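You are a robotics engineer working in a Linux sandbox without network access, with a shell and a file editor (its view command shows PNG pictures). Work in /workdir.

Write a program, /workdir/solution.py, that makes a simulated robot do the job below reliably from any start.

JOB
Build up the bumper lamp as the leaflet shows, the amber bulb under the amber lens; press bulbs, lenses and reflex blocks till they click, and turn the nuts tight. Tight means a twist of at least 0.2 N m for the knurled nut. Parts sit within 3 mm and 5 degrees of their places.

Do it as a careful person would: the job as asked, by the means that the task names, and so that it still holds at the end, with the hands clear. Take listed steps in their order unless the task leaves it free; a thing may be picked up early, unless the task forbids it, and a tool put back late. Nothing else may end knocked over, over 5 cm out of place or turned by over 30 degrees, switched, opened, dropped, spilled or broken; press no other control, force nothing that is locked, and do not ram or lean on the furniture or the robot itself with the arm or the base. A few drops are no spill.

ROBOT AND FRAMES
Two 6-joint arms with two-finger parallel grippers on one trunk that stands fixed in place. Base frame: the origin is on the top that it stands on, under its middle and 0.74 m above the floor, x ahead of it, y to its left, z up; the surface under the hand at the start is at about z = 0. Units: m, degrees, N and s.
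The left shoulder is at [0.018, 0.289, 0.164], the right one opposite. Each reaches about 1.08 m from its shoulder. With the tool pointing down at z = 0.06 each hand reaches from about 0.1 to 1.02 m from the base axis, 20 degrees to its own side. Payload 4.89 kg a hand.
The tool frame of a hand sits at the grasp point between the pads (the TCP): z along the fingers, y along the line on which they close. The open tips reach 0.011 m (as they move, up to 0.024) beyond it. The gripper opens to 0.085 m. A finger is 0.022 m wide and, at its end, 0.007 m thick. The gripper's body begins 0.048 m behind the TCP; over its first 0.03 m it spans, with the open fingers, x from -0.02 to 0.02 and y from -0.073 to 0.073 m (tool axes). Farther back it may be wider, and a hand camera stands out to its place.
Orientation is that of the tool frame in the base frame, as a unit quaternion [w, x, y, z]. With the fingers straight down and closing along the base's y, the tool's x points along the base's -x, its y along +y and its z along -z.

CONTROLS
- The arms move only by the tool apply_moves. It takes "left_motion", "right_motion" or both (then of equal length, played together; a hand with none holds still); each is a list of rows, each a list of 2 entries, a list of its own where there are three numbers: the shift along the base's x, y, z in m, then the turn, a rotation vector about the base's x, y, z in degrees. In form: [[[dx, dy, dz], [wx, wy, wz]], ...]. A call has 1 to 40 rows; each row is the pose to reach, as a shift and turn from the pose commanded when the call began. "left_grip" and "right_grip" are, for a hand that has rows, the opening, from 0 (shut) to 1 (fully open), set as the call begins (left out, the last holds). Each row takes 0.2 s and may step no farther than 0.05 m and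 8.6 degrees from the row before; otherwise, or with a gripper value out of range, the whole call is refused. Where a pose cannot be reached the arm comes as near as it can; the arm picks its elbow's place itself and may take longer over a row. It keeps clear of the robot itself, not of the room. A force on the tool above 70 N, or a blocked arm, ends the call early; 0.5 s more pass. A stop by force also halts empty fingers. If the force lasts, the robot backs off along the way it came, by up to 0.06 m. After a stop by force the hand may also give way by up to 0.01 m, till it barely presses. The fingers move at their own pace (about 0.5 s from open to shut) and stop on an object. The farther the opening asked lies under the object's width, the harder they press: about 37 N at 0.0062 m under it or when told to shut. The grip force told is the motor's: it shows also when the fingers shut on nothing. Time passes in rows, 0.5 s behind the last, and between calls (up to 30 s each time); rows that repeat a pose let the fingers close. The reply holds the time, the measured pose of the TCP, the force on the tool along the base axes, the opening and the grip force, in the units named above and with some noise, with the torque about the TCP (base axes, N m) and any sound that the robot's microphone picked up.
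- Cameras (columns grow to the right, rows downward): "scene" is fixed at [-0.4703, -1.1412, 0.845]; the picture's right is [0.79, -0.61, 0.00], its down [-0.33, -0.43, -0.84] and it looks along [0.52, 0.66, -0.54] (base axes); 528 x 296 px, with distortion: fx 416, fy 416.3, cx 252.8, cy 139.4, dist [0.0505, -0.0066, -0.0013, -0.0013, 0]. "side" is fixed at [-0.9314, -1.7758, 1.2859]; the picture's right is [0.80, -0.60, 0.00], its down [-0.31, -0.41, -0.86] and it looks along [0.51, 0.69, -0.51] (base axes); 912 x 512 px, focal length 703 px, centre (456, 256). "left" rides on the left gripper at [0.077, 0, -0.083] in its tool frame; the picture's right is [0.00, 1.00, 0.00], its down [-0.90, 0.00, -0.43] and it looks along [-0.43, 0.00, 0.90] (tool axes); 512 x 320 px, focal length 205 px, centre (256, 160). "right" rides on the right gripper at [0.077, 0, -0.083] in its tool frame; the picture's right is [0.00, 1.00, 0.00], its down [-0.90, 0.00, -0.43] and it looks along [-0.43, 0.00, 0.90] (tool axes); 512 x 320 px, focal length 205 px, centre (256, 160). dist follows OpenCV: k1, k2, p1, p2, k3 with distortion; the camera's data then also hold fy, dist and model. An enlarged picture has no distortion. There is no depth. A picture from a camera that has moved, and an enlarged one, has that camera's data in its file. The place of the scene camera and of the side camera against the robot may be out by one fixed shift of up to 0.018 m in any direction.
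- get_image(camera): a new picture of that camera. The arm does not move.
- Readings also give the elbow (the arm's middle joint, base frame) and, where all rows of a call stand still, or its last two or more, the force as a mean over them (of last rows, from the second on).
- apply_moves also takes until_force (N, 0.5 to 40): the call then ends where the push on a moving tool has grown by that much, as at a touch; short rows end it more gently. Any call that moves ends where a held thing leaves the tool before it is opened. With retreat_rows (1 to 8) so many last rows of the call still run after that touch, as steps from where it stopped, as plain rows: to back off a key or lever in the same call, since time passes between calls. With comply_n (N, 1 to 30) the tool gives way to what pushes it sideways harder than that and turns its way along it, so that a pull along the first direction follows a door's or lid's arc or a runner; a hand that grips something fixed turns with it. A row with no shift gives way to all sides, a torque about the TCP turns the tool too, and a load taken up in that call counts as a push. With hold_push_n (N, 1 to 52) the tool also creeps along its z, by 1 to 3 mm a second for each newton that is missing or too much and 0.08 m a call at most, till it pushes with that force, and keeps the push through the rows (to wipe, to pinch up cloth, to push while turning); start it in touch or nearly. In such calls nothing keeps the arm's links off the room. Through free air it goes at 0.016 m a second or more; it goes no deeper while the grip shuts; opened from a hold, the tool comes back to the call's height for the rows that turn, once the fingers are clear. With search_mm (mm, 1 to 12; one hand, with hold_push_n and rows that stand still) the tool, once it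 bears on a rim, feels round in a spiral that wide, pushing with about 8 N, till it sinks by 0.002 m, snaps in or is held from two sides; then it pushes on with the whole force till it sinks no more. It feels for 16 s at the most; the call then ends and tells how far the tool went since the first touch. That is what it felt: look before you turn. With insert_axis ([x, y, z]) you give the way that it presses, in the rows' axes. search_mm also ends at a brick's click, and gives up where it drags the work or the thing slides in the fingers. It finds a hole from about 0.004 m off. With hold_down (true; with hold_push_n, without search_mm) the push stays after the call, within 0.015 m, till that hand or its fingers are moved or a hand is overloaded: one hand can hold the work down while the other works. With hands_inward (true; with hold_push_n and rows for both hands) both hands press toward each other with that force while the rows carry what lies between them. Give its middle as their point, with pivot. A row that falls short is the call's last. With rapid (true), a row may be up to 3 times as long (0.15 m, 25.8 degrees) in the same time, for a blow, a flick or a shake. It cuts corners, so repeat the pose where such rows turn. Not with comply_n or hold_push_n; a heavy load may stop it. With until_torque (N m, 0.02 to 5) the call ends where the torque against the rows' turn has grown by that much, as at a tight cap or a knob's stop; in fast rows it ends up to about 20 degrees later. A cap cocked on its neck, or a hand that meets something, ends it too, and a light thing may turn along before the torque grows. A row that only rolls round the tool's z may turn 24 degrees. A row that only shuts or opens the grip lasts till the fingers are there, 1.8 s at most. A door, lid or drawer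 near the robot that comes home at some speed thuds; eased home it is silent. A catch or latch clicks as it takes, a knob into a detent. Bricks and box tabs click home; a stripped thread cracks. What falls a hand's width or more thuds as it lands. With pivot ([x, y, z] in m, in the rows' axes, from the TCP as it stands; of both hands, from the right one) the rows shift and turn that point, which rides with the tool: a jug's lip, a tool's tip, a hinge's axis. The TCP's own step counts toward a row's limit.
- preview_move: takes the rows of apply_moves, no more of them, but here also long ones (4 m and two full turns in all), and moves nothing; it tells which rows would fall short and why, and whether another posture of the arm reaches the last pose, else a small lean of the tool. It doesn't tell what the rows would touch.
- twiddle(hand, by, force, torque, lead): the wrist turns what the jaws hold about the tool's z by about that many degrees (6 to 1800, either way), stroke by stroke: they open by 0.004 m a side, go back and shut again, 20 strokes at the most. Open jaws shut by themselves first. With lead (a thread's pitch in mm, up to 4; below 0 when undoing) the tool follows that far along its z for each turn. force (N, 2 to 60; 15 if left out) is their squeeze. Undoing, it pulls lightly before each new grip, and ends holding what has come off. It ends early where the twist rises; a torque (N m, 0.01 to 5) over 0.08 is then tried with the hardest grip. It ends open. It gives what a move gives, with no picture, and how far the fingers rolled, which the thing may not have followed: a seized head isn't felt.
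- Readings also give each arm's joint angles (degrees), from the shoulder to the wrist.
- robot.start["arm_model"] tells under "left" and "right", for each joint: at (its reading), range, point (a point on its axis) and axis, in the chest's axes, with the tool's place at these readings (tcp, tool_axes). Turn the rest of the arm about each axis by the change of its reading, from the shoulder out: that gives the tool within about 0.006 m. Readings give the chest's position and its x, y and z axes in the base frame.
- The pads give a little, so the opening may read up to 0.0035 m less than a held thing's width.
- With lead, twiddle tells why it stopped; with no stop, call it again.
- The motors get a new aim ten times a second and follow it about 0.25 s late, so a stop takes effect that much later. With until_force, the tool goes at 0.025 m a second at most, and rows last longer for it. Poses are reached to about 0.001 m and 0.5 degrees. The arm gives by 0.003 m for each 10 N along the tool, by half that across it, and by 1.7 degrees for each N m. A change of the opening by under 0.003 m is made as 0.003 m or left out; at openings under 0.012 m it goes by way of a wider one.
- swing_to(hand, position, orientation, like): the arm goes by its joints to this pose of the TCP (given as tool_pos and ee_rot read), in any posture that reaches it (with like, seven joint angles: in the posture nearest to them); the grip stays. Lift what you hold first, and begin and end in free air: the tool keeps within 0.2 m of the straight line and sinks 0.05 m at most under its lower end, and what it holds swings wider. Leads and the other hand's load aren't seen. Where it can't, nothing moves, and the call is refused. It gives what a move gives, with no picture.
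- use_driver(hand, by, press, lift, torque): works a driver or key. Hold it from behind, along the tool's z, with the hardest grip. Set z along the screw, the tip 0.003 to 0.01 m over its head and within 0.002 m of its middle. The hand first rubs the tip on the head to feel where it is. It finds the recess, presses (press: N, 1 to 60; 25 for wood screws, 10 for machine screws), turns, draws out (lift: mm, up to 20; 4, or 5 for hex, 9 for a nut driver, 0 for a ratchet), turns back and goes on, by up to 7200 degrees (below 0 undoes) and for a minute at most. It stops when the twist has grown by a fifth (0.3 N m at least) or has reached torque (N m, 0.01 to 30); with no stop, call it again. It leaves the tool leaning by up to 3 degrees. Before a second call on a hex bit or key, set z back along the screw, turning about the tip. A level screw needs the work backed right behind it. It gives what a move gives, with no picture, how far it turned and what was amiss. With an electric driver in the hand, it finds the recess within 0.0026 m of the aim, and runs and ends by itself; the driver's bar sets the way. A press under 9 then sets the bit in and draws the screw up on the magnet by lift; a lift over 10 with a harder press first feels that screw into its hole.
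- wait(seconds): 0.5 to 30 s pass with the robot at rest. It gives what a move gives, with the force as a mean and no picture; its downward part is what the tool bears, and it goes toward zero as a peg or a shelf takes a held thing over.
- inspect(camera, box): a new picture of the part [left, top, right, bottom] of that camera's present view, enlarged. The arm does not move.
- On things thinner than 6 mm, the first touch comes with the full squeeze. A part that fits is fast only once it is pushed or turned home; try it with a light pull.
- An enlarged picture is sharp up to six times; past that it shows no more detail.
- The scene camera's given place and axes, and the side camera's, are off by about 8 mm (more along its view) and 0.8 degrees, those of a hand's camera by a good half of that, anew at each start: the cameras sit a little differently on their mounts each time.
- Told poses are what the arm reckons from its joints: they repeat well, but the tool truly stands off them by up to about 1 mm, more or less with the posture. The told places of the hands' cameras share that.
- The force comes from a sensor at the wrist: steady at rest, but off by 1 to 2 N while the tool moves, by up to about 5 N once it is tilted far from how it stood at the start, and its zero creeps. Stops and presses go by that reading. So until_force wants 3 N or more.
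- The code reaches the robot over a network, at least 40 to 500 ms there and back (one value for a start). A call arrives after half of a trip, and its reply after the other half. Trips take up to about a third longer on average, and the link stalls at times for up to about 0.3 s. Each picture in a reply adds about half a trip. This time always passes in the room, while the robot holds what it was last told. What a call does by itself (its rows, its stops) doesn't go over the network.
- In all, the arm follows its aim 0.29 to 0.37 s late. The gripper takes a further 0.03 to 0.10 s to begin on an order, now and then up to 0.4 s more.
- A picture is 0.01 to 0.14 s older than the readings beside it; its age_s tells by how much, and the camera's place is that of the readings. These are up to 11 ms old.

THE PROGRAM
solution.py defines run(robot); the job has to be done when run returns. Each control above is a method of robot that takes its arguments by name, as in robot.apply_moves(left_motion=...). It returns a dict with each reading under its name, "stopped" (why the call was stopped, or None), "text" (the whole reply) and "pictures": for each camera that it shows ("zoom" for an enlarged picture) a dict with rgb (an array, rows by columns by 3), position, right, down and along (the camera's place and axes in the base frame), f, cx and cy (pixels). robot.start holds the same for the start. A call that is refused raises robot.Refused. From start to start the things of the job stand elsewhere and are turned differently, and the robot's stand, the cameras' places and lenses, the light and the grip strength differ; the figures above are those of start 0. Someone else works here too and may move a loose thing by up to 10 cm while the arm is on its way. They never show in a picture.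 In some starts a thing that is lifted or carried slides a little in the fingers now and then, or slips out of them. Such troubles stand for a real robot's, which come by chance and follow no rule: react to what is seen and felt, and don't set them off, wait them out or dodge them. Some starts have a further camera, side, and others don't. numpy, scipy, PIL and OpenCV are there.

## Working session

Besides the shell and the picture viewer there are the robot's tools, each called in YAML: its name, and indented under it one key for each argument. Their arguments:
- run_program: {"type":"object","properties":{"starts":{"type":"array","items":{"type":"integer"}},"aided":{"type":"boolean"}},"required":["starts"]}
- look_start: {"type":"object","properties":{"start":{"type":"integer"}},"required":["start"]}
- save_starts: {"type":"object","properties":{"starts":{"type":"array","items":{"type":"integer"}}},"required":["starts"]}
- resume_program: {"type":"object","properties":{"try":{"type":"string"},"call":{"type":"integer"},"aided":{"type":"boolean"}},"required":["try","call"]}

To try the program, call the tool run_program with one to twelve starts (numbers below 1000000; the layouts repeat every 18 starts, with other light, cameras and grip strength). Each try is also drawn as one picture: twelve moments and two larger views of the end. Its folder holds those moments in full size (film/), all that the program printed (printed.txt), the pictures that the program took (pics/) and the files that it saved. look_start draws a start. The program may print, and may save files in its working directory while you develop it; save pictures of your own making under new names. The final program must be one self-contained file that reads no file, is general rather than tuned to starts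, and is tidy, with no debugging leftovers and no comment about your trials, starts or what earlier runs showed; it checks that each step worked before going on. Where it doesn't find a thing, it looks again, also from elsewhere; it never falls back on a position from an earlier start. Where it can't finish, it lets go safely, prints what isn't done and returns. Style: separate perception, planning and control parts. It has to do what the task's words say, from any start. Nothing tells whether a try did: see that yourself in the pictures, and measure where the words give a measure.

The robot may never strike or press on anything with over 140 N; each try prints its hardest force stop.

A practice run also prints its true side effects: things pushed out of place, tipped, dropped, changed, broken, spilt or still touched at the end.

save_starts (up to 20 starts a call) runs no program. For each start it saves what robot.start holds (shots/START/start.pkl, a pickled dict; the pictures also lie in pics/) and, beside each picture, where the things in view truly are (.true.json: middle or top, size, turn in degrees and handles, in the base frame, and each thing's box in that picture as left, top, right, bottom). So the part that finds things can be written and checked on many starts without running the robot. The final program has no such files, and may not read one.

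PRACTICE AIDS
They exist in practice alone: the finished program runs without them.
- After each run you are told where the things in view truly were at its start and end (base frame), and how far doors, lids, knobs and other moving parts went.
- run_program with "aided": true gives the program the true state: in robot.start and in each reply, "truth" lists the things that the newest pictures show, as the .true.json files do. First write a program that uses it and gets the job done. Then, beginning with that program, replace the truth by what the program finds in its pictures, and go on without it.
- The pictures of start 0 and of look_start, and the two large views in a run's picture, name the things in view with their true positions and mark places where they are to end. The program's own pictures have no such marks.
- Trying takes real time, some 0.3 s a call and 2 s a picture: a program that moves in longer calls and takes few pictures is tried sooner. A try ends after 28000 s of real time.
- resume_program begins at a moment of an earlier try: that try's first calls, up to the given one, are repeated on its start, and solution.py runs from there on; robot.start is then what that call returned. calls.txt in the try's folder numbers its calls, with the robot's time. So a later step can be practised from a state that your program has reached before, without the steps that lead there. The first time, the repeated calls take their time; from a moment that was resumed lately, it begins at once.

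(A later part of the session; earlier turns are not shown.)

```bash
cd /workdir && cat src/00_head.py src/10_shape.py
```

```text
"""Builds up the rear bumper lamp: reflectors, bulbs, lenses, reflex blocks, bezel and nuts.

The file has five parts: geometry, part models, perception, planning and control; the job
itself comes last. Lengths are in metres, angles in degrees, poses are 4 x 4 matrices.
"""
import copy
import dataclasses
import functools
import itertools
from dataclasses import dataclass, field

import cv2
import numpy as np
from scipy import ndimage
from scipy.optimize import least_squares
from scipy.spatial import ConvexHull
from scipy.spatial.transform import Rotation

MM = 0.001
HANDS = ("left", "right")
X, Y, Z = np.eye(3)


class Trouble(Exception):
    """A step did not work out; the text says what was seen or felt."""


class NoWay(Trouble):
    """A move was given up before it began."""


class Stuck(Trouble):
    """A part would not go into its seat from the grasp in which it is held."""


class Lost(Trouble):
    """A part has to be looked for."""

    def __init__(self, thing, text):
        super().__init__(f"the {thing.kind.name} {text}")
        self.thing = thing


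# ======================================================================================
# Geometry
# ======================================================================================

def pose(rot=None, at=(0, 0, 0)):
    out = np.eye(4)
    if rot is not None:
        out[:3, :3] = rot
    out[:3, 3] = at
    return out


def shift(*vector):
    return pose(at=np.ravel(vector))


def turn(axis, degrees):
    return pose(Rotation.from_rotvec(np.asarray(axis, float) * degrees, degrees=True).as_matrix())


def raised(p, height):
    return shift(0, 0, height) @ p


def inverse(p):
    return pose(p[:3, :3].T, -p[:3, :3].T @ p[:3, 3])


def carry(p, points):
    """Points given in the frame p, expressed in its parent frame."""
    return np.asarray(points) @ p[:3, :3].T + p[:3, 3]


def unit(v):
    return v / np.maximum(np.linalg.norm(v, axis=-1, keepdims=True), 1e-12)


def rotvec(rot):
    return Rotation.from_matrix(rot).as_rotvec(degrees=True)


def from_step(step):
    """The pose of a step: three shifts, then a rotation vector."""
    return pose(Rotation.from_rotvec(step[3:], degrees=True).as_matrix(), step[:3])


def to_step(p):
    return np.r_[p[:3, 3], rotvec(p[:3, :3])]


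def nudge(p, step):
    """The pose p shifted along, and turned on the spot about, its parent's axes."""
    return pose(from_step(step)[:3, :3] @ p[:3, :3], p[:3, 3] + step[:3])


def step_between(a, b):
    """The step by which nudge takes a to b."""
    return np.r_[b[:3, 3] - a[:3, 3], rotvec(b[:3, :3] @ a[:3, :3].T)]


def gap_between(a, b):
    """How far apart two poses are: (metres, degrees)."""
    step = step_between(a, b)
    return np.linalg.norm(step[:3]), np.linalg.norm(step[3:])


def line_of_poses(a, b, stride, swing):
    """Evenly spaced poses from a (left out) to b."""
    far, angle = gap_between(a, b)
    count = max(1, int(np.ceil(max(far / stride, angle / swing))))
    step = step_between(a, b)
    return [nudge(a, step * k / count) for k in range(1, count + 1)]


def angle_between(u, v):
    return np.degrees(np.arccos(np.clip(unit(u) @ unit(v), -1, 1)))


def corners(half, centre=(0, 0, 0)):
    return np.array(list(itertools.product((-1, 1), repeat=3))) * np.asarray(half) + centre


def ring(radius, z, count=32):
    a = np.arange(count) * 2 * np.pi / count
    return np.c_[radius * np.cos(a), radius * np.sin(a), np.full(count, z)]


def rectangle(half_x, half_y, z, centre=(0, 0)):
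    return np.array([[centre[0] + i * half_x, centre[1] + j * half_y, z]
                     for i, j in ((1, 1), (-1, 1), (-1, -1), (1, -1))], float)


def rounded(half_x, half_y, radius, z):
    arc = ring(radius, z, 16) @ turn(Z, 11.25)[:3, :3].T
    radius *= np.cos(np.radians(11.25))
    return arc + np.sign(arc) * [half_x - radius, half_y - radius, 0]


def level_grid(reach, stride):
    """Level shifts within a circle, nearest first."""
    steps = np.arange(-round(reach / stride), round(reach / stride) + 1) * stride
    grid = np.array([[x, y, 0] for x in steps for y in steps if np.hypot(x, y) <= reach + stride / 2])
    return grid[np.argsort(np.linalg.norm(grid, axis=1), kind="stable")]


def ball_grid(reach, stride):
    """Shifts within a ball, nearest first."""
    level = level_grid(reach, stride)
    grid = np.concatenate([level + z * Z for z in np.unique(level[:, 0])])
    far = np.linalg.norm(grid, axis=1)
    return grid[np.argsort(far, kind="stable")][:np.sum(far <= reach + stride / 4)]


DOWN = pose(np.diag([-1.0, 1.0, -1.0]))


def tool_at(at, yaw=0.0, lean=0.0):
    """A tool pose: fingers down, the wrist leaning away from the camera's side by lean."""
    return shift(at) @ turn(Z, yaw) @ turn(Y, lean) @ DOWN


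# ======================================================================================
# Models of the things (sizes in this part are in millimetres)
# ======================================================================================

ANY, LIGHT, DARK = np.zeros(3), np.full(3, 1 / 3), np.full(3, -1 / 3)
REDDISH, YELLOWISH, BLUISH = np.array([1, -0.5, -0.5]), np.array([0.3, 0.7, -1]), np.array([-1, 0.2, 0.8])
WARM, BRASSY = np.array([0.9, 0.2, -0.3]), np.array([0, 1.5, -1.5])


class Shape:
    """The edges by which a thing is seen. An edge's tone tells how its inner side differs in colour."""

    def __init__(self, middle=0.0):
        self.origin = middle * Z
        self.edges = np.zeros((0, 6, 3))  # start, end, the two faces' normals, inward, tone
        self.creases = np.zeros(0, bool)
        self.solids = []

    def _add(self, start, end, first, second, inward, tone, creases):
        columns = (start - self.origin) * MM, (end - self.origin) * MM, first, second, inward, tone
        self.edges = np.r_[self.edges, np.stack(np.broadcast_arrays(*columns), axis=1)]
        self.creases = np.r_[self.creases, np.full(len(start), creases)]
        return self

    def solid(self, points):
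        """A convex piece that hides what lies behind it."""
        self.solids.append(np.unique(ConvexHull((points - self.origin) * MM).equations.round(7), axis=0))
        return self

    def outline(self, points, tone):
        """The outline of a convex piece, from whichever side it is seen."""
        hull = ConvexHull(points)
        face, corner = np.nonzero(hull.neighbors > np.arange(len(hull.simplices))[:, None])
        first, second = hull.equations[face, :3], hull.equations[hull.neighbors[face, corner], :3]
        bent = np.sum(first * second, axis=1) < 0.99999
        start, end = (points[hull.simplices[face, (corner + k) % 3]][bent] for k in (1, 2))
        return self._add(start, end, first[bent], second[bent], -unit(first + second)[bent], tone, False)

    def body(self, points, tone):
        return self.outline(points, tone).solid(points)

    def window(self, points, facing, tone):
        """The rim of an opening that one looks through."""
        following = np.roll(points, -1, axis=0)
        walls = unit(np.cross(Z, following - points))
        return self._add(points, following, facing, walls, -unit(facing + walls), tone, False)

    def lines(self, start, end, facing):
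        return self._add(start, end, facing, facing, unit(np.cross(facing, end - start)), ANY, True)

    def loop(self, points, facing, tone=ANY):
        """A flat closed line that shows from the side it is facing."""
        following = np.roll(points, -1, axis=0)
        inward = unit(np.cross(facing, following - points))
        inward *= np.sign(np.sum(inward * (points.mean(axis=0) - points)))
        return self._add(points, following, facing, facing, inward, tone, True)

    def in_any_light(self):
        """The same shape for when its pale parts may be shaded, and so darker than what is behind them."""
        shape = copy.deepcopy(self)
        shape.edges[np.all(shape.edges[:, 5] == LIGHT, axis=1), 5] = ANY
        return shape


def block_of(half_x, half_y, low, high, centre=(0, 0)):
    return np.r_[rectangle(half_x, half_y, low, centre), rectangle(half_x, half_y, high, centre)]


def box_of(points):
    low, high = points.min(axis=0) * MM, points.max(axis=0) * MM
    return shift((low + high) / 2), (high - low) / 2


@dataclass(eq=False)
class Kind:
    """A sort of thing: how it looks, the boxes that it fills and the ways in which it can lie."""
    name: str
    colour: str
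    shape: Shape
    boxes: list
    rests: list = field(default_factory=lambda: [np.eye(4)])
    yaws: range = range(0, 180, 10)
    pattern: float = 0.0  # the pitch of the pattern by which its top is told from its bottom

    @property
    def half(self):
        return np.max([np.abs(carry(at, corners(half))).max(axis=0) for at, half in self.boxes], axis=0)


@dataclass(eq=False)
class Thing:
    kind: Kind
    pose: np.ndarray
    fitted: bool = False
    top_known: bool = False

    @property
    def at(self):
        return self.pose[:3, 3]

    @property
    def in_doubt(self):
        """Whether it is still open which end is the top."""
        return bool(self.kind.pattern) and not self.top_known

    def boxes(self):
        return [(self.pose @ at, half) for at, half in self.kind.boxes]

    def corners(self, margin=0.0):
        return np.concatenate([carry(at, corners(half + margin)) for at, half in self.boxes()])

    def skin(self):
        """Points all along the thing's edges."""
        start, end = self.kind.shape.edges[:, 0], self.kind.shape.edges[:, 1]
        return carry(self.pose, np.linspace(start, end, 6, endpoint=False).reshape(-1, 3))


def boxy_part(name, colour, shape, size, pattern=0.0):
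    """A part whose origin is its middle and that can lie on any face; the first rest is upright."""
    half = np.array(size) * MM / 2
    rests = [shift(half[2] * Z), shift(half[1] * Z) @ turn(X, 90), shift(half[0] * Z) @ turn(Y, 90)]
    return Kind(name, colour, shape, [(np.eye(4), half)], rests, pattern=pattern * MM)


def reflector():
    shape = Shape(10.25).outline(np.r_[block_of(25.8, 17.5, 0, 19.1), rectangle(24.7, 16.4, 20.5)], ANY)
    rings = [rectangle(25.8, 17.5, 0), rectangle(25.8, 17.5, 19.1), rectangle(24.7, 16.4, 20.5),
             rectangle(23.35, 14.9, 20.5), rectangle(11.5, 7.05, 7.4), rectangle(11.5, 7.05, 0)]
    for k in range(4):
        shape.solid(np.concatenate([points[[k - 1, k]] for points in rings]))
    shape.loop(rings[3], Z).lines(rings[3], rings[4], Z).loop(rings[4], Z).loop(rings[5], -Z, DARK)
    kind = boxy_part("reflector", "grey", shape, (51.6, 35, 20.5))
    kind.rests.append(kind.rests[0] @ turn(X, 180))
    return kind


def bulb(name, colour, tone):
    profile = ((5.5, 14), (8.9, 18), (9.95, 22), (9.95, 35), (8.1, 39.1), (5.3, 41.1), (1, 42))
    shape = Shape(21).body(np.r_[rectangle(6.8, 1.8, 0), block_of(8, 3, 1.2, 13.9)], DARK)
    shape.body(np.concatenate([ring(radius, z, 20) for radius, z in profile]), tone)
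    rests = [shift(0.01 * Z) @ turn(Y, 90) @ turn(Z, roll) for roll in (0, -45, 45, 90)]
    boxes = [box_of(block_of(10, 10, -7, 21)), box_of(block_of(8, 3, -21, -7))]
    return Kind(name, colour, shape, boxes, rests, range(0, 360, 12))


def lens(colour, tone):
    points = np.r_[rounded(27.9, 19.3, 2.1, 0.5), rounded(29.7, 21.1, 3.9, 3.1), rounded(29.7, 21.1, 3.9, 49.9),
                   rounded(28, 19.4, 2.4, 52), rectangle(24.5, 17, 53.1)]
    return boxy_part(colour + " lens", colour, Shape(26.75).body(points, tone), (60, 43.2, 53.5), 3.9)


def reflex_block():
    points = np.r_[block_of(10.95, 21.45, 0.3, 23.9), rectangle(8.85, 19.35, 26)]
    return boxy_part("reflex block", "red", Shape(13).body(points, REDDISH), (22, 43.2, 26), 3.0)


def nut():
    points = np.r_[ring(12.1, 0), ring(12.9, 0.8), ring(12.9, 14.2), ring(12.1, 15)]
    return Kind("nut", "brass", Shape(7.5).body(points, BRASSY), [box_of(block_of(13, 13, -7.5, 7.5))],
                [shift(0.0075 * Z)], range(1))


def bezel():
    shape = Shape(5.75).outline(np.r_[rounded(167.8, 28.9, 6, 0.2), rounded(167.8, 28.9, 6, 11.3)], DARK)
    pieces = []
    for side, z in ((-1, 0.2), (1, 11.3)):
        shape.window(rectangle(121.8, 22.55, z), side * Z, DARK)
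        shape.loop(ring(4, 11.3, 12) + 150 * side * X, Z, DARK)
        pieces += [block_of(165, 3.15, 0.2, 11.3, (0, 25.75 * side)), block_of(23, 27, 0.2, 11.3, (144.8 * side, 0))]
    for piece in pieces:
        shape.solid(piece)
    boxes = [box_of(piece - shape.origin) for piece in pieces]
    return Kind("bezel", "black", shape, boxes, [shift(0.015 * Z)], range(0, 180, 3))


BAYS, END_BAYS, STUDS = (-64, 0, 64), (-109, 109), (-150, 150)
FLOOR, RIM, SOCKET_TOP, STUD_TOP, STRIP_PLACE = 24, 30.2, 37.5, 55, (37.5, 11.1)


def housing():
    shape = Shape().body(block_of(168, 28.9, 11.1, RIM), DARK).loop(rectangle(121.7, 23.05, RIM), Z)
    shape.loop(rectangle(189.7, 50.45, 11.1, (0, 6.5)), Z).solid(block_of(189.7, 50.45, 0, 11, (0, 6.5)))
    pieces = [block_of(190, 51, 0, 11, (0, 6.5)), block_of(168, 29, 0, RIM), block_of(187, 19, 0, 25)]
    for x in BAYS:
        shape.loop(rectangle(11.1, 6.7, SOCKET_TOP, (x, 0)), Z, LIGHT)
        shape.loop(rectangle(8.3, 3.3, SOCKET_TOP - 0.2, (x, 0)), Z, DARK)
        shape.loop(rectangle(26.1, 4.6, STRIP_PLACE[1], (x, STRIP_PLACE[0])), Z, X)
        pieces.append(block_of(11.5, 7, FLOOR, SOCKET_TOP + 0.5, (x, 0)))
    for x in STUDS:
        shape.body(np.r_[ring(2.9, RIM, 12), ring(2.9, STUD_TOP, 12)] + x * X, LIGHT)
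        pieces.append(block_of(3, 3, RIM, STUD_TOP, (x, 0)))
    return Kind("housing", "dark", shape, [box_of(piece) for piece in pieces], yaws=range(0, 360, 3))


def leaflet():
    face = np.array([[210, -96.5, 0], [210, 57, 265], [-210, 57, 265], [-210, -96.5, 0]])
    slope = np.degrees(np.arctan2(153.5, 265))
    shape = Shape().loop(face, turn(X, -slope)[:3, :3] @ -Y, WARM).solid(np.r_[face, rectangle(210, 96.5, 0)])
    slab = shift(face.mean(axis=0) * MM) @ turn(X, -slope) @ shift(0.03 * Y), np.array([213, 33, 153]) * MM
    return Kind("leaflet", "white", shape, [slab, box_of(block_of(213, 25, 0, 268, (0, 75)))])


def prop(name, colour, tone, pieces):
    shape = Shape()
    for piece in pieces:
        shape.body(piece, tone)
    return Kind(name, colour, shape, [box_of(piece) for piece in pieces], yaws=range(0, 180, 5))


REFLECTOR, BLOCK, NUT, BEZEL, HOUSING, LEAFLET = reflector(), reflex_block(), nut(), bezel(), housing(), leaflet()
BULBS = CLEAR_BULB, AMBER_BULB = bulb("clear bulb", "white", LIGHT), bulb("amber bulb", "amber", YELLOWISH)
LENSES = {"white": lens("white", LIGHT), "red": lens("red", REDDISH), "amber": lens("amber", YELLOWISH)}
KIT = {REFLECTOR: 3, CLEAR_BULB: 2, AMBER_BULB: 1, **dict.fromkeys(LENSES.values(), 1), BLOCK: 2, BEZEL: 1, NUT: 2}
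PROPS = (prop("parts box", "brown", YELLOWISH, [block_of(110, 60, 0, 100)]),
         prop("bulb stand", "blue", BLUISH, [block_of(74.5, 24, 0, 4)]
              + [block_of(12.5, 8, 4, 16, (x, 0)) for x in (-50, 0, 50)]),
         prop("bezel rest", "brown", YELLOWISH, [block_of(101, 9, 0, 2)]
              + [block_of(6.5, 37.5, 0, 12, (x, 0)) for x in (-101, 101)]))


@dataclass
class Fitting:
    """How a part goes in. Heights are those of its middle: at home, and from there up."""
    height: float
    hover: float
    entry: float
    push: float
    clicks: bool = False
    let_go: tuple = (0,)


FITTINGS = {REFLECTOR: Fitting(34.3, 30, 17, 8),
            **dict.fromkeys(BULBS, Fitting(49, 28, 13, 10, True, (1.5, 3, 4.5))),
            **dict.fromkeys(LENSES.values(), Fitting(50.75, 64, 10, 10, True)),
            BLOCK: Fitting(37, 64, 10, 10, True),
            BEZEL: Fitting(36, 58, 28, 10),
            NUT: Fitting(49.3, 30, 18, 5, False, (7,))}
```

```bash
cd /workdir && cat src/20_picture.py src/25_edges.py
```

```text
# ======================================================================================
# Perception: pictures
# ======================================================================================

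WIDE_SIZE = np.array([512, 320])
CAMERA_MOUNT = pose(Rotation.from_euler("xyz", [-25.5, 0, 90], degrees=True).as_matrix(), [0.0768, 0, -0.0836])


def behind_solids(points, eye, solids, slack):
    """Which points are hidden from the eye by convex solids that are shrunk by slack."""
    hidden = np.zeros(len(points), bool)
    for planes in solids:
        slope = (eye - points) @ planes[:, :3].T
        slope[np.abs(slope) < 1e-12] = 1e-12
        cross = -(points @ planes[:, :3].T + planes[:, 3] + slack) / slope
        enter = np.where(slope < 0, cross, 0).max(axis=1).clip(0)
        leave = np.where(slope > 0, cross, 1).min(axis=1).clip(None, 1)
        hidden |= enter < leave
    return hidden


@functools.cache
def finger_solids(opening):
    """The gripper as convex pieces in the tool frame, for an opening in millimetres."""
    tip, half, hand = fingertip(opening * MM) / MM, opening / 2, Shape()
    for side in (-1, 1):
        hand.solid(corners([11, 3.8, 20], [0, side * (half + 3.8), tip - 20]))
        hand.solid(np.r_[corners([19.5, 9, 7], [0, side * (half + 6), tip - 46]),
                         corners([14, 8, 8], [0, side * (half + 26), tip - 50]),
                         corners([19.5, 30, 8], [0, side * 36, -85])])
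    return hand.solid(corners([20, 40, 30], [0, 0, -78])).solids


class View:
    """What a hand's camera can see from one posture of the robot."""

    def __init__(self, camera, focal, tool, opening, rods):
        self.pose, self.f, self.tool, self.opening, self.rods = camera, focal, tool, opening, rods
        self.size, self.centre = WIDE_SIZE, WIDE_SIZE / 2 - 0.5

    @property
    def eye(self):
        return self.pose[:3, 3]

    def project(self, points):
        local = (points - self.eye) @ self.pose[:3, :3]
        return local[..., :2] / np.maximum(local[..., 2:], 1e-3) * self.f + self.centre

    def rays(self, pixels):
        flat = (np.asarray(pixels, float) - self.centre) / self.f
        return np.concatenate([flat, np.ones_like(flat[..., :1])], axis=-1) @ self.pose[:3, :3].T

    def on_level(self, pixels, height):
        rays = self.rays(pixels)
        return self.eye + rays * (height - self.eye[2]) / rays[..., 2:]

    def scale(self, point):
        """Pixels for each metre at that point."""
        return self.f / ((point - self.eye) @ self.pose[:3, 2])

    def shows(self, points, others=()):
        """Which points are in the picture and hidden neither by the robot nor by other things."""
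        pixels = self.project(points)
        seen = np.all((pixels >= 2) & (pixels <= self.size - 3), axis=1)
        seen &= (points - self.eye) @ self.pose[:3, 2] > 0.01
        into = inverse(self.tool)
        fingers = finger_solids(round(self.opening / MM))
        seen[seen] = ~behind_solids(carry(into, points[seen]), carry(into, self.eye), fingers, -0.0012)
        for thing in others:
            outline = self.project(thing.corners(0.002))
            near = seen & np.all((pixels >= outline.min(axis=0)) & (pixels <= outline.max(axis=0)), axis=1)
            if near.any():
                into = inverse(thing.pose)
                seen[near] = ~behind_solids(carry(into, points[near]), carry(into, self.eye),
                                            thing.kind.shape.solids, -0.0001)
        if seen.any():
            seen[seen] = self._past_rods(points[seen] - self.eye)
        return seen

    def _past_rods(self, sights):
        starts, ends, radii = self.rods
        counts = (np.linalg.norm(ends - starts, axis=1) / radii * 1.5).astype(int) + 2
        beads = np.concatenate([np.linspace(*rod) for rod in zip(starts, ends, counts)]) - self.eye
        ahead = beads @ self.pose[:3, 2] > 0
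        beads, radii = beads[ahead], np.repeat(radii, counts)[ahead]
        length, along = np.sum(sights * sights, axis=1)[:, None], sights @ beads.T
        t = np.clip(along / length, 0, 1)
        return np.all(np.sum(beads * beads, axis=1) - 2 * t * along + t * t * length > radii ** 2, axis=1)


class Picture(View):
    """A picture from a hand's camera. The camera's told place is corrected by the fix."""

    def __init__(self, data, fix, hand, tool, opening, rods):
        axes = Rotation.from_matrix(np.c_[data["right"], data["down"], data["along"]]).as_matrix()
        self.told = pose(axes, data["position"])
        super().__init__(self.told @ fix, data["f"], tool, opening, rods)
        self.hand, self.rgb = hand, np.asarray(data["rgb"])
        self.size, self.centre = np.array(self.rgb.shape[1::-1]), np.array([data["cx"], data["cy"]]) - 0.5
        self.smooth = cv2.GaussianBlur(self.rgb.astype(np.float32), (0, 0), 0.8)

    def pixels(self, stride=1):
        return np.stack(np.meshgrid(*(np.arange(stride // 2, n, stride) for n in self.size)), axis=-1)

    def covered(self, things, margin=0.0):
        """The pixels that the things' boxes cover."""
        mask = np.zeros(self.rgb.shape[:2], np.uint8)
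        for thing in things:
            for at, half in thing.boxes():
                points = carry(at, corners(half + margin))
                if np.any((points - self.eye) @ self.pose[:3, 2] > 0.01):
                    hull = cv2.convexHull(self.project(points).clip(-2e4, 2e4).round().astype(np.int32))
                    cv2.fillConvexPoly(mask, hull, 1)
        return mask > 0

    def open_pixels(self, within=None, level=0.0):
        """The pixels that look past the robot at a level (None: at the hand's distance), and into a box if given."""
        grid = self.pixels(4)
        points = (self.eye + 0.13 * self.rays(grid) if level is None else self.on_level(grid, level)).reshape(-1, 3)
        seen = self.shows(points) & (box_distance(points, within) < 0 if within else True)
        seen = cv2.erode(seen.reshape(grid.shape[:2]).astype(np.uint8), np.ones((3, 3), np.uint8))
        return cv2.resize(seen, tuple(self.size.tolist()), interpolation=cv2.INTER_NEAREST) > 0

    def changes(self, before):
        """The pixels that differ from an earlier picture from the same place."""
        old = look_up(before.smooth, before.project(self.on_level(self.pixels(), 0.01)), cv2.BORDER_REPLICATE)
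        old *= np.median((self.smooth + 1) / (old + 1), axis=(0, 1))
        near = np.ones((3, 3), np.uint8)
        beyond = np.maximum(self.smooth - cv2.dilate(old, near), cv2.erode(old, near) - self.smooth)
        return np.max(beyond / (old + 30), axis=2) > 0.11

    def colours(self, bench):
        """Masks by colour, judged against the shade of the pixels that mostly show the bench."""
        u, v = np.moveaxis(self.pixels() / 256 - [1, 0.6], -1, 0).astype(np.float32)
        terms, light = np.stack([np.ones_like(u), u, v, u * u, u * v, v * v], axis=-1), np.log(self.smooth + 2)
        picked = bench[::4, ::4] if bench[::4, ::4].sum() > 100 else np.ones_like(bench[::4, ::4])
        some_terms, some_light = terms[::4, ::4][picked], light[::4, ::4][picked]
        miss = some_light - np.percentile(some_light, 55, axis=0)
        for width in (0.2, 0.12, 0.08):
            plain = np.abs(miss).max(axis=1) <= max(width, np.percentile(np.abs(miss).max(axis=1), 10))
            rows = some_terms[plain]
            shade = np.linalg.solve(rows.T @ rows + np.diag([0, 3, 3, 10, 10, 10]), rows.T @ some_light[plain])
            miss = some_light - some_terms @ shade
        hue, strength, value = cv2.split(cv2.cvtColor(np.exp(light - terms @ shade).astype(np.float32),
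                                                      cv2.COLOR_RGB2HSV))
        plain, strong = strength < 0.25, (strength > 0.55) & (value > 0.25)
        return {"red": strong & ((hue < 10) | (hue > 345)),
                "amber": strong & (hue > 14) & (hue < 33) & (value > 0.7),
                "brass": strong & (hue > 35) & (hue < 52),
                "brown": ~plain & (strength < 0.6) & (hue > 25) & (hue < 36),
                "blue": strong & (hue > 195) & (hue < 235),
                "white": plain & (value > 1.2),
                "pale": plain & (value > 0.6),
                "grey": plain & ((value < 0.7) | (value > 1.25)),
                "dark": plain & (value < 0.7),
                "black": (strength < 0.4) & (value < 0.42),
                "odd": (strength > 0.35) | (value < 0.62) | (value > 1.22)}


# ======================================================================================
# Perception: fitting a model's edges to pictures
# ======================================================================================

def edge_points(shape, at, picture, count):
    """Evenly spread points on the edges that face the camera: (points, image normals pointing in, tones)."""
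    start, end, first, second, inward, tone = shape.edges.transpose(1, 0, 2)
    eye = carry(inverse(at), picture.eye)
    fronts = [np.sum((eye - start) * normal, axis=1) > 0 for normal in (first, second)]
    shown = np.nonzero((fronts[0] != fronts[1]) | (shape.creases & fronts[0]))[0]
    run = picture.project(carry(at, end[shown])) - picture.project(carry(at, start[shown]))
    if len(shown) == 0:
        return np.zeros((0, 3)), np.zeros((0, 2)), np.zeros((0, 3))
    lengths = np.linalg.norm(run, axis=1)
    total = np.cumsum(lengths)
    marks = (np.arange(count) + 0.5) / count * total[-1]
    index = np.searchsorted(total, marks)
    edge, t = shown[index], 1 - (total[index] - marks) / lengths[index]
    local = start[edge] + t[:, None] * (end - start)[edge]
    points = carry(at, local)
    normals = unit(run[index]) @ [[0, 1], [-1, 0]]
    inside = picture.project(carry(at, local + 1e-4 * inward[edge])) - picture.project(points)
    normals *= np.where(np.sum(inside * normals, axis=1) < 0, -1, 1)[:, None]
    keep = ~behind_solids(local, eye, shape.solids, 0.00015)
    return points[keep], normals[keep], tone[edge][keep]


def hue_apart(slopes, colours, brightness):
    """Colour slopes (..., 3) in which mere shading, even of a coloured face, comes out grey."""
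    shading = slopes.mean(axis=-1, keepdims=True)
    return shading + (slopes * colours.mean(axis=-1, keepdims=True) - colours * shading) / (1.5 * brightness + 20)


def contrast(slopes, tones):
    """How strongly colour slopes (..., 3) speak for edges of those tones."""
    return np.where(np.any(tones != 0, axis=-1), np.sum(slopes * tones, axis=-1),
                    0.7 * np.sqrt(np.mean(slopes ** 2, axis=-1)))


def look_up(image, pixels, border=cv2.BORDER_CONSTANT):
    flat = pixels.reshape(len(pixels), -1, 2).astype(np.float32)
    found = cv2.remap(image, flat, None, cv2.INTER_LINEAR, borderMode=border)
    return found.reshape(pixels.shape[:-1] + image.shape[2:])


def edge_offsets(picture, pixels, normals, tones, reach):
    """How far along each normal the picture's edge lies (pixels), and how clear it is (0 to 1)."""
    steps = np.arange(-int(reach) - 3, int(reach) + 4)
    across = normals @ [[0, 1], [-1, 0]]
    grid = (pixels[:, None, None] + steps[:, None, None] * normals[:, None, None]
            + np.array([-2, 0, 2])[:, None] * across[:, None, None])
    profile = look_up(picture.smooth, grid, cv2.BORDER_REPLICATE).mean(axis=2)
    slopes = hue_apart((profile[:, 2:] - profile[:, :-2]) / 2, profile[:, 1:-1], profile.mean(axis=(1, 2), keepdims=True))
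    strength = contrast(slopes, tones[:, None])
    before, middle, after = strength[:, :-2], strength[:, 1:-1], strength[:, 2:]
    peaks = np.where((middle >= before) & (middle > after), np.clip(middle, 0, None), 0)
    best = np.argmax(peaks ** 0.7 * np.exp(-(steps[2:-2] / (reach + 1)) ** 2), axis=1)
    rows = np.arange(len(pixels))
    b, m, a = before[rows, best], middle[rows, best], after[rows, best]
    fine = np.clip(0.5 * (a - b) / np.maximum(2 * m - a - b, 1e-6), -0.5, 0.5)
    peak = peaks[rows, best]
    return steps[2:-2][best] + fine, peak ** 2 / (peak ** 2 + 2.0 ** 2)


@dataclass
class Fit:
    """A fitted pose, the share of the visible edges that the pictures bear out, and how sure it is."""
    pose: np.ndarray
    score: float = 0.0
    seen: float = 0.0
    spread: np.ndarray = field(default_factory=lambda: np.eye(6))


def fit_edges(shape, start, pictures, freedom, reach=3 * MM, others=(), frame=np.eye(3), looseness=0.4 * MM):
    """Moves a model from its start until its edges lie on the pictures' edges.

    freedom tells how far the pose may be off: three shifts and three turns along the frame's axes.
    Where there are several pictures, each may be off on its own by about the looseness.
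    """
    axes = np.kron(np.eye(2), frame)
    size, count = 6 + 2 * len(pictures), 240
    prior = np.eye(size) / (looseness if len(pictures) > 1 else 1e-6) ** 2
    prior[:6, :6] = axes @ np.diag(1 / np.square(freedom)) @ axes.T
    at, slips, fit = start, np.zeros((len(pictures), 2)), Fit(start)
    for span in np.r_[np.geomspace(reach, 0.5 * MM, 7), 0.4 * MM, 0.4 * MM]:
        rows, misses, weights, scales = [], [], [], []
        for k, picture in enumerate(pictures):
            points, normals, tones = edge_points(shape, at, picture, count)
            seen = picture.shows(points, others)
            if not seen.any():
                continue
            points, normals, tones = points[seen], normals[seen], tones[seen]
            scale, pixels = picture.scale(points)[:, None], picture.project(points)
            typical = float(np.median(scale))
            offsets, clear = edge_offsets(picture, pixels + slips[k] * typical, normals, tones,
                                          max(2.0, span * typical))
            lean = -np.sum(normals * (pixels - picture.centre), axis=1) / picture.f
            pull = np.c_[normals, lean] @ picture.pose[:3, :3].T * scale
            row = np.zeros((len(points), size))
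            row[:, :6] = np.c_[pull, np.radians(np.cross(points - at[:3, 3], pull))]
            row[:, 6 + 2 * k:8 + 2 * k] = normals * typical
            rows.append(row), misses.append(offsets), weights.append(clear)
            scales.append(np.full(len(points), typical))
        if sum(map(len, rows)) < 12:
            return Fit(start)
        rows, misses, weights, scales = map(np.concatenate, (rows, misses, weights, scales))
        moved, change = np.r_[step_between(start, at), slips.ravel()], np.zeros(size)
        for narrowing in (1, 0.6, 0.4, 0.4):
            width = np.maximum(0.7, narrowing * span * scales)
            trust = weights / (1 + ((misses - rows @ change) / width) ** 2) ** 2 / (4 * width ** 2)
            normal = rows.T @ (rows * trust[:, None]) + prior
            change = np.linalg.solve(normal, rows.T @ (trust * misses) - prior @ moved)
        at, slips = nudge(at, change[:6]), slips + change[6:].reshape(-1, 2)
        close = np.abs(misses - rows @ change) < np.maximum(1.0, 0.3 * MM * scales)
        fit = Fit(at, float(np.mean(weights * close)), len(rows) / count, np.linalg.inv(normal)[:6, :6])
    return fit


def scan_edges(shape, poses, shifts, pictures, masks, keep=1, count=90):
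    """Tries every pose at every shift and returns those with the best colour slopes under their edges."""
    scores, counts = np.zeros((2, len(poses), len(shifts)))
    for picture, mask in zip(pictures, masks):
        scale = picture.f / np.linalg.norm(poses[0][:3, 3] - picture.eye)
        blur = max(0.8, 0.6 * np.linalg.norm(shifts[1]) * scale)
        image = cv2.GaussianBlur(picture.smooth, (0, 0), blur)
        slopes = [hue_apart(slope, image, image.mean(axis=2, keepdims=True)) for slope in np.gradient(image, axis=(1, 0))]
        slopes, mask = np.concatenate(slopes, axis=2) * blur, mask.astype(np.float32)
        for k, at in enumerate(poses):
            points, normals, tones = edge_points(shape, at, picture, count)
            if len(points) == 0:
                continue
            pixels = picture.project(points[:, None] + shifts)
            found, weights = look_up(slopes, pixels), look_up(mask, pixels)
            across = found[..., :3] * normals[:, None, :1] + found[..., 3:] * normals[:, None, 1:]
            strength = contrast(across, tones[:, None])
            scores[k] += np.sum(weights * strength / (np.abs(strength) + 6), axis=0)
            counts[k] += weights.sum(axis=0)
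    scores /= counts + 0.3 * count * np.sqrt(len(pictures))
    return [shift(shifts[np.argmax(scores[k])]) @ poses[k] for k in np.argsort(-scores.max(axis=1))[:keep]]
```

```bash
cd /workdir && cat src/30_find.py src/50_world.py
```

```text
# ======================================================================================
# Perception: finding things
# ======================================================================================

MAP_CELL = 0.004
MAP_POINTS = np.stack(np.meshgrid(np.arange(-0.12, 0.8, MAP_CELL), np.arange(-1.1, 1.1, MAP_CELL), 0.0,
                                  indexing="ij"), axis=-1)[:, :, 0]
ON_BENCH = [0.004, 0.004, 0.001, 0.3, 0.3, 5]


def best_fit(fits):
    return max(fits, key=lambda fit: fit.score * min(1, 2 * fit.seen))


class Survey:
    """Wide pictures of the bench, from which large things are found and small ones are spotted."""

    def __init__(self, pictures, bench):
        self.pictures, self.on_bench = pictures, box_distance(MAP_POINTS, bench) < 0
        self.open = [picture.open_pixels() for picture in pictures]
        self.bench = [picture.open_pixels(bench) for picture in pictures]
        self.colours = [picture.colours(mask) for picture, mask in zip(pictures, self.bench)]

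    def share_map(self, marked, usable, points):
        """For each cell of the map: the share of the pictures that have its point marked."""
        votes, weights = np.zeros((2,) + MAP_POINTS.shape[:2], np.float32)
        for picture, marks, free in zip(self.pictures, marked, usable):
            pixels = picture.project(points)
            weight = (picture.eye[2] / np.linalg.norm(points - picture.eye, axis=-1)) ** 4
            votes += weight * look_up((marks & free).astype(np.float32), pixels)
            weights += weight * look_up(free.astype(np.float32), pixels)
        return votes / (weights + 0.01)

    def colour_map(self, colour, height, masks, known, margin):
        usable = [mask & ~picture.covered(known, margin) for picture, mask in zip(self.pictures, masks)]
        return self.share_map([colours[colour] for colours in self.colours], usable, MAP_POINTS + height * Z)

    def likely_poses(self, kind, known, count=3):
        """Where the kind's footprint best matches its colour on the map."""
        rest = kind.rests[0]
        votes = self.colour_map(kind.colour, (rest[2, 3] + kind.half[2]) / 2, self.open, known, 0.002) * self.on_bench
        reach = int(np.hypot(*kind.half[:2]) / MAP_CELL) + 6
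        matches = []
        for yaw in kind.yaws:
            inside = np.zeros((2 * reach + 1,) * 2, np.uint8)
            for at, half in Thing(kind, turn(Z, yaw)).boxes():
                outline = carry(at, corners(half))[:, 1::-1] / MAP_CELL + reach
                cv2.fillConvexPoly(inside, cv2.convexHull(outline.round().astype(np.int32)), 1)
            around = cv2.dilate(inside, np.ones((9, 9), np.uint8)) - inside
            match = cv2.filter2D(votes, -1, inside / inside.sum() - 0.7 * around / around.sum(),
                                 borderType=cv2.BORDER_CONSTANT)
            cell = np.unravel_index(np.argmax(match), match.shape)
            matches.append((match[cell], shift(MAP_POINTS[cell]) @ turn(Z, yaw) @ rest))
        return [at for match, at in sorted(matches, key=lambda m: -m[0])[:count] if match > 0.15]

    def find(self, kind, known, freedom=ON_BENCH):
        """The best fit of a large thing, or None."""
        masks = [mask & ~picture.covered(known) for picture, mask in zip(self.pictures, self.open)]
        if kind is LEAFLET:
            poses = [shift(0.55, y, 0) @ turn(Z, yaw) for y in (-0.27, 0, 0.27) for yaw in range(-120, -59, 4)]
            starts = self._scan(kind, poses, level_grid(0.19, 0.012), masks, 3)
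        else:
            starts = [self._scan(kind, [at], level_grid(0.02 + kind.half[2] / 3, 0.004), masks, 1)[0]
                      for at in self.likely_poses(kind, known)]
        fits = [fit_edges(kind.shape, at, self.showing(at), freedom, 8 * MM, known, looseness=3 * MM) for at in starts]
        return best_fit(fits) if fits else None

    def showing(self, at):
        """The pictures that are nearest to a pose."""
        return sorted(self.pictures, key=lambda p: angle_between(at[:3, 3] - p.eye, p.pose[:3, 2] - Z))[:4]

    def _scan(self, kind, poses, shifts, masks, keep):
        chosen = self.showing(poses[len(poses) // 2])
        return scan_edges(kind.shape, poses, shifts, chosen, [masks[self.pictures.index(p)] for p in chosen], keep)

    def spots(self, known):
        """Places on the open bench where something small and not yet known lies, the clearest first."""
        return peaks_of(self.colour_map("odd", 0.012, self.bench, known, 0.004), MAP_POINTS + 0.012 * Z)

    def new_spots(self, kind, known, earlier, then):
        """Like spots, but also on and between the known things. It needs earlier pictures from the same
        places, and the things as they lay then."""
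        def moved(things, others):
            return [thing for thing in things if all(np.linalg.norm(thing.at - o.at) > 0.004 for o in others)]

        alike = [thing for thing in known if thing.kind.colour == kind.colour]
        marked, usable = [], []
        for picture, before, colours, mask in zip(self.pictures, earlier, self.colours, self.open):
            unexplained = ~picture.covered(moved(known, then), 0.003)
            unexplained &= colours["odd"] | ~picture.covered(moved(then, known), 0.012)
            coloured = colours[kind.colour] & ~picture.covered(alike, 0.002) & (kind is not REFLECTOR)
            marked.append(picture.changes(before) & (unexplained | coloured))
            usable.append(mask & before.open_pixels())
        points = on_top(MAP_POINTS, known) + 0.012 * Z
        return peaks_of(self.share_map(marked, usable, points) * self.on_bench, points)


def peaks_of(votes, points):
    votes = cv2.GaussianBlur(ndimage.grey_opening(votes, 3), (0, 0), 2)
    peaks = (votes == ndimage.maximum_filter(votes, 9)) & (votes > 0.12)
    return list(points[peaks][np.argsort(-votes[peaks])])


def on_top(points, things):
    """The points let down on to the bench, or on to the low things that lie there."""
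    heights = np.zeros(points.shape[:-1])
    for box in (box for thing in things if thing.kind is not LEAFLET for box in thing.boxes()):
        over = box_distance(points * [1, 1, 0] + box[0][2, 3] * Z, box) < 0
        heights = np.maximum(heights, over * (box[0][2, 3] + np.abs(box[0][2, :3]) @ box[1]))
    return points * [1, 1, 0] + heights[..., None] * Z


def camera_fix(pictures, housing):
    """How a camera truly sits on its mount, and the housing's pose, from pictures of the housing."""
    def expected(picture, guess):
        return picture.pose @ inverse(picture.told @ from_step(guess[:6])) @ nudge(housing, guess[6:])

    def misses(guess):
        seen = [np.linalg.solve(np.linalg.cholesky(fit.spread + posture), step_between(expected(p, guess), fit.pose))
                for p, fit in zip(pictures, fits) if fit.score > 0.35]
        return np.concatenate(seen + [guess / prior])

    posture = np.diag(np.square([0.25 * MM] * 3 + [0.06] * 3))
    prior = np.array([0.006] * 3 + [1] * 3 + [0.02, 0.02, 0.002, 0.2, 0.2, 3])
    poses = [housing @ turn(Z, yaw) for yaw in (-1.5, 0, 1.5)]
    starts = [scan_edges(HOUSING.shape, poses, level_grid(0.02, 0.0015), [p], [p.open_pixels()], count=200)[0]
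              for p in pictures]
    guess = np.zeros(12)
    for reach in (3 * MM, 1 * MM):
        fits = [fit_edges(HOUSING.shape, at, [p], [0.005] * 3 + [1] * 3, reach) for at, p in zip(starts, pictures)]
        guess = least_squares(misses, guess, x_scale=prior, loss="soft_l1").x
        starts = [expected(picture, guess) for picture in pictures]
    agreeing = [fit.score > 0.35 and gap_between(fit.pose, at)[0] < 1.5 * MM for fit, at in zip(fits, starts)]
    return from_step(guess[:6]), nudge(housing, guess[6:]), sum(agreeing)


def strip_colours(pictures, housing):
    """The colours of the three strips that mark the bays, in the bays' order."""
    shades = []
    for x in BAYS:
        points = carry(housing, (rectangle(15, 2, STRIP_PLACE[1], (x, STRIP_PLACE[0]))) * MM)
        seen = [look_up(p.smooth, p.project(points))[p.shows(points, [Thing(HOUSING, shift(-MM * Z) @ housing)])]
                for p in pictures]
        shades.append(np.median(np.concatenate(seen), axis=0))
    red, green, blue = np.transpose(shades)
    white = np.argmax(blue / red)
    amber = np.argmax(np.where(np.arange(3) == white, 0, green / red))
    return ["white" if k == white else "amber" if k == amber else "red" for k in range(3)]


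def colour_share(thing, picture, mask, others=()):
    """How much of the thing's inner part the picture shows in a mask's colour."""
    points = carry(thing.pose, np.random.default_rng(0).uniform(-0.65, 0.65, (150, 3)) * thing.kind.half)
    points = points[picture.shows(points, others)]
    return float(np.mean(look_up(mask.astype(np.float32), picture.project(points)))) if len(points) else 0.0


def upper_side(at):
    """Which way is up across a round part's axis, in the part's frame."""
    across = at[2, :3] * [1, 1, 0]
    return unit(across) if np.linalg.norm(across) > 0.2 else X


def laid_flat(kind, at):
    """A pose with its lean taken out, as if the part lay alone on the bench at the origin."""
    up = at[2, :3]
    if kind in BULBS or (kind is NUT and abs(up[2]) < 0.7):
        side, height = upper_side(at), kind.half[0]
    else:
        side = np.eye(3)[np.argmax(np.abs(up))] * np.sign(up)
        height = np.abs(side) @ kind.half
    level = Rotation.align_vectors([Z], [at[:3, :3] @ side])[0].as_matrix()
    return pose(level @ at[:3, :3], height * Z)


def lies_flat(thing):
    rest = laid_flat(thing.kind, thing.pose)
    return gap_between(thing.pose, rest)[1] < 5 and abs(thing.at[2] - rest[2, 3]) < 0.003


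def clearances(thing, others):
    """How far a thing is above the bench, and how far from the nearest other thing."""
    skin = thing.skin()
    return skin[:, 2].min(), min([box_distance(skin, box).min() for o in others for box in o.boxes()], default=1)


def flat_fit(kind, start, pictures, others):
    """Fits a part that lies flat on the bench."""
    def fitted(at):
        rest = laid_flat(kind, at)
        place = pictures[-1].on_level(pictures[-1].project(at[:3, 3]), rest[2, 3]) * [1, 1, 0]
        frame = np.c_[unit(np.cross(rest[:3, 2], Z)), rest[:3, 2], Z] if kind in BULBS else np.eye(3)
        freedom = [0.004, 0.004, 0.0005, 0.3, 8 if kind in BULBS else 0.3, 8]
        return fit_edges(kind.shape, shift(place) @ rest, pictures, freedom, 3 * MM, others, frame)

    fit = fitted(start)
    return best_fit([fit] + [fitted(fit.pose @ turn(Z, roll)) for roll in range(30, 180, 30) if kind in BULBS])


def settled_fit(kind, start, pictures, others):
    """Fits a part at rest. It is taken to lie flat, unless it has something to lean on and clearly does so."""
    def free_fit(at):
        return fit_edges(kind.shape, at, pictures, [0.0015, 0.0015, 0.0015, 8, 8, 5], 3 * MM, others)

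    if kind is BEZEL:
        return free_fit(start)
    flat = flat_fit(kind, start, pictures, others)
    was_flat = lies_flat(Thing(kind, start))
    if was_flat and (flat.score > 0.9 or clearances(Thing(kind, flat.pose), others)[1] > 0.003):
        return flat
    free = free_fit(flat.pose if was_flat else start)
    if clearances(Thing(kind, free.pose), others)[0] < -0.002 or lies_flat(Thing(kind, free.pose)):
        return best_fit([flat, flat_fit(kind, free.pose, pictures, others)])
    return free if free.score > flat.score + (0.08 if was_flat else -0.03) else flat


@dataclass
class Find:
    """A part that was seen, how well it bears out its model, and how much of its outline was in view."""
    thing: Thing
    likeness: float
    seen: float


def judged(kind, fit, pictures, masks, known):
    thing = Thing(kind, fit.pose)
    share = np.mean([colour_share(thing, picture, mask, known) for picture, mask in zip(pictures, masks)])
    seen = fit.seen / len(pictures)
    return Find(thing, fit.score * min(1, 2 * seen) * min(1, share / 0.4), seen)


def recognise(picture, spot, kinds, known, bench):
    """The part that an enlarged picture most likely shows on the bench near a spot, or None."""
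    free = picture.open_pixels() & ~picture.covered(known)
    colours = picture.colours(free & picture.open_pixels(bench))
    scale, finds = picture.scale(spot), []
    near = np.linalg.norm(picture.pixels() - picture.project(spot), axis=-1) < 0.045 * scale
    for kind in kinds:
        mask = colours[kind.colour] & free
        least = np.prod(np.sort(kind.half)[:2]) * scale ** 2
        if np.sum(mask & near) < least:
            continue
        dense = cv2.GaussianBlur(cv2.resize(mask.astype(np.float32), None, fx=0.25, fy=0.25), (0, 0),
                                 0.25 * np.mean(kind.half) * scale) * near[::4, ::4]
        pixel = 4 * np.array(np.unravel_index(np.argmax(dense), dense.shape)[::-1]) + 1.5
        poses = [shift(picture.on_level(pixel, rest[2, 3]) * [1, 1, 0]) @ turn(Z, yaw) @ rest
                 for rest in kind.rests for yaw in kind.yaws]
        keep_best = 2 if kind in BULBS else 4
        starts = scan_edges(kind.shape, poses, level_grid(0.014, 0.002), [picture], [free], keep_best, 70)
        fit = best_fit([settled_fit(kind, at, [picture], known) for at in starts])
        finds.append(judged(kind, fit, [picture], [mask], known))
    return max(finds, key=lambda find: find.likeness, default=None)


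def attitudes(kind, step=15):
    """Rotations that cover the ways in which a part can be turned, but for those that look alike."""
    rolls = [0] if kind is NUT else range(0, 180, 45 if kind in BULBS else step)
    for tilt in range(0, 181 if kind in BULBS or kind is REFLECTOR else 91, step):
        for heading in np.linspace(0, 360, max(1, round(360 / step * np.sin(np.radians(tilt)))), endpoint=False):
            yield from (turn(Z, heading) @ turn(Y, tilt) @ turn(Z, roll) for roll in rolls)


def recognise_fallen(pictures, spot, kind, known, bench):
    """Finds a part that may lie in any way near a spot, in pictures from several sides. None if none fits."""
    masks = [picture.open_pixels() for picture in pictures]
    shape, alike = kind.shape, [thing for thing in known if thing.kind is kind]
    poses = [shift(spot) @ attitude for attitude in attitudes(kind)]
    starts = scan_edges(shape, poses, ball_grid(0.024, 0.004), pictures, masks, 40, 40)
    fits = [fit_edges(shape, at, pictures, [0.005] * 3 + [12] * 3, 5 * MM, known) for at in starts]
    fits = sorted(fits, key=lambda fit: -fit.score)[:6]
    flips = [np.eye(4)] + ([turn(Z, roll) for roll in (45, 90, 135)] if kind in BULBS else [turn(Y, 180)])
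    fits = [fit_edges(shape, fit.pose @ flip, pictures, [0.003] * 3 + [10] * 3, 2.5 * MM, known)
            for fit in fits for flip in flips]
    colour = "pale" if kind.colour == "white" else kind.colour
    shades = [picture.colours(picture.open_pixels(bench) & ~picture.covered(known))[colour] | (kind is REFLECTOR)
              for picture in pictures]
    finds = []
    for fit in fits:
        thing = Thing(kind, fit.pose)
        above, beside = clearances(thing, known)
        if above > -0.002 and min(above, beside) < 0.003 and all(np.linalg.norm(thing.at - o.at) > 0.01 for o in alike):
            fit = flat_fit(kind, fit.pose, pictures, known) if lies_flat(thing) else fit
            finds.append(judged(kind, fit, pictures, shades, known))
    return max(finds, key=lambda find: find.likeness, default=None)


def held_fit(kind, expected, picture):
    """Fits a part between the pads, where it may have slid; that it has also turned needs clear proof."""
    shape, axes, mask, roll = kind.shape.in_any_light(), picture.tool[:3, :3], picture.open_pixels(level=None), 0.0
    if kind in BULBS and abs(axes[:, 1] @ expected[:3, 2]) < 0.5:
        across = unit(np.cross(axes[:, 1], expected[:3, 2]))
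        axes, roll = np.c_[across, axes[:, 1], np.cross(across, axes[:, 1])], 4.0
    shifts = level_grid(0.0105, 0.0015)[:, [0, 2, 1]] @ axes.T

    def fitted(angles, give, turning):
        poses = [nudge(expected, np.r_[0, 0, 0, angle * axes[:, 1]]) for angle in angles]
        starts = [expected] + scan_edges(shape, poses, shifts, [picture], [mask], keep=2)
        freedom = [0.003, 0.0007, 0.003, give, turning, give + roll]
        return best_fit([fit_edges(shape, at, [picture], freedom, 2 * MM, frame=axes) for at in starts])

    slid, turned = fitted([0], 0.3, 0.1), fitted(range(-24, 25, 4), 1, 5)
    return turned if turned.score > slid.score + 0.12 else slid


def face_points(thing, end, stride=0.0002):
    """A grid on the middle of a part's top (end 1) or bottom (end -1); its rows run the longer way."""
    half = thing.kind.half
    x, y = np.meshgrid(*(np.arange(-0.65 * h, 0.65 * h, stride) for h in half[:2]))
    grid = np.stack([x, y, np.full_like(x, end * half[2])], axis=-1)
    return carry(thing.pose, grid if half[0] > half[1] else grid.transpose(1, 0, 2))


def ripple(picture, thing, end):
    """How strongly a face shows the ribs of a lens's top or the prisms of a reflex block's top."""
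    stride = 0.0002
    shade = np.log(look_up(picture.smooth, picture.project(face_points(thing, end, stride))).mean(axis=2) + 5)
    profile = shade.mean(axis=0)
    profile = (profile - ndimage.gaussian_filter1d(profile, 12)) * np.hanning(len(profile))
    turns = np.arange(len(profile)) * stride / (thing.kind.pattern * np.array([[0.97], [1], [1.03]]))
    return float(np.abs(np.exp(2j * np.pi * turns) @ profile).max() * 4 / len(profile))


class World:
    """What is known of the work station."""

    def __init__(self):
        self.things = []
        self.housing, self.bay_colours = None, []
        self.first_pictures, self.first_things = [], []  # how it all looked and lay before the work began
        self.unexplored = [(shift(0.62, 0, 0.135), np.array([0.24, 1.2, 0.135])),
                           (shift(0.3, 0, 0), np.array([0.5, 1.2, 0.06]))]

    def bench(self):
        """The bench top as a box; the housing is bolted to its middle."""
        if self.housing is None:
            return shift(0.3, 0, 0), np.array([0.32, 0.55, 0.1])
        return self.housing.pose @ shift(0, -0.075, 0), np.array([0.79, 0.385, 0.1])

    def over_housing(self):
        return self.housing.pose, np.array([0.19, 0.05, 0.15])

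    def walls(self):
        """The wall behind the bench and the tall stock along it."""
        wall = shift(0.66, 0, 0) @ turn(Z, 90) if self.housing is None else self.housing.pose @ shift(0, -0.46, 0)
        return [(wall @ shift(0, -0.1, 0), np.array([1.2, 0.1, 0.62])), (wall, np.array([1.2, 0.082, 0.21]))]

    def in_stock(self, point):
        return min(box_distance(point, box) for box in self.walls()) < 0.01

    def boxes(self, without=()):
        """Everything to keep clear of."""
        return self.walls() + self.unexplored + [box for thing in self.others(*without) for box in thing.boxes()]

    def others(self, *things):
        return [thing for thing in self.things if thing not in things]

    def loose(self, kind):
        return [thing for thing in self.things if thing.kind is kind and not thing.fitted]

    def small_kinds(self):
        """The kinds of small parts that may still lie about."""
        return [kind for kind in KIT if kind is not BEZEL and (self.loose(kind) or kind in self.missing())]

    def add(self, thing):
        """Notes a part that was found. If it is one too many of its kind, one that lay near there has moved."""
        if thing.kind not in self.missing():
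            old = min(self.loose(thing.kind), key=lambda old: np.linalg.norm(old.at - thing.at))
            if np.linalg.norm(old.at - thing.at) > 0.16:
                return
            self.things.remove(old)
        self.things.append(thing)

    def missing(self):
        return [kind for kind, count in KIT.items() if sum(thing.kind is kind for thing in self.things) < count]


def viewpoint(point, distance, yaw, pitch):
    """The tool pose whose camera sees a point from that far, looking along yaw and pitch from straight down."""
    tool = tool_at([0, 0, 0], yaw, 17.5 - pitch)
    camera = tool @ CAMERA_MOUNT @ turn(X, 8)
    return shift(point - distance * camera[:3, 2] - camera[:3, 3]) @ tool
```

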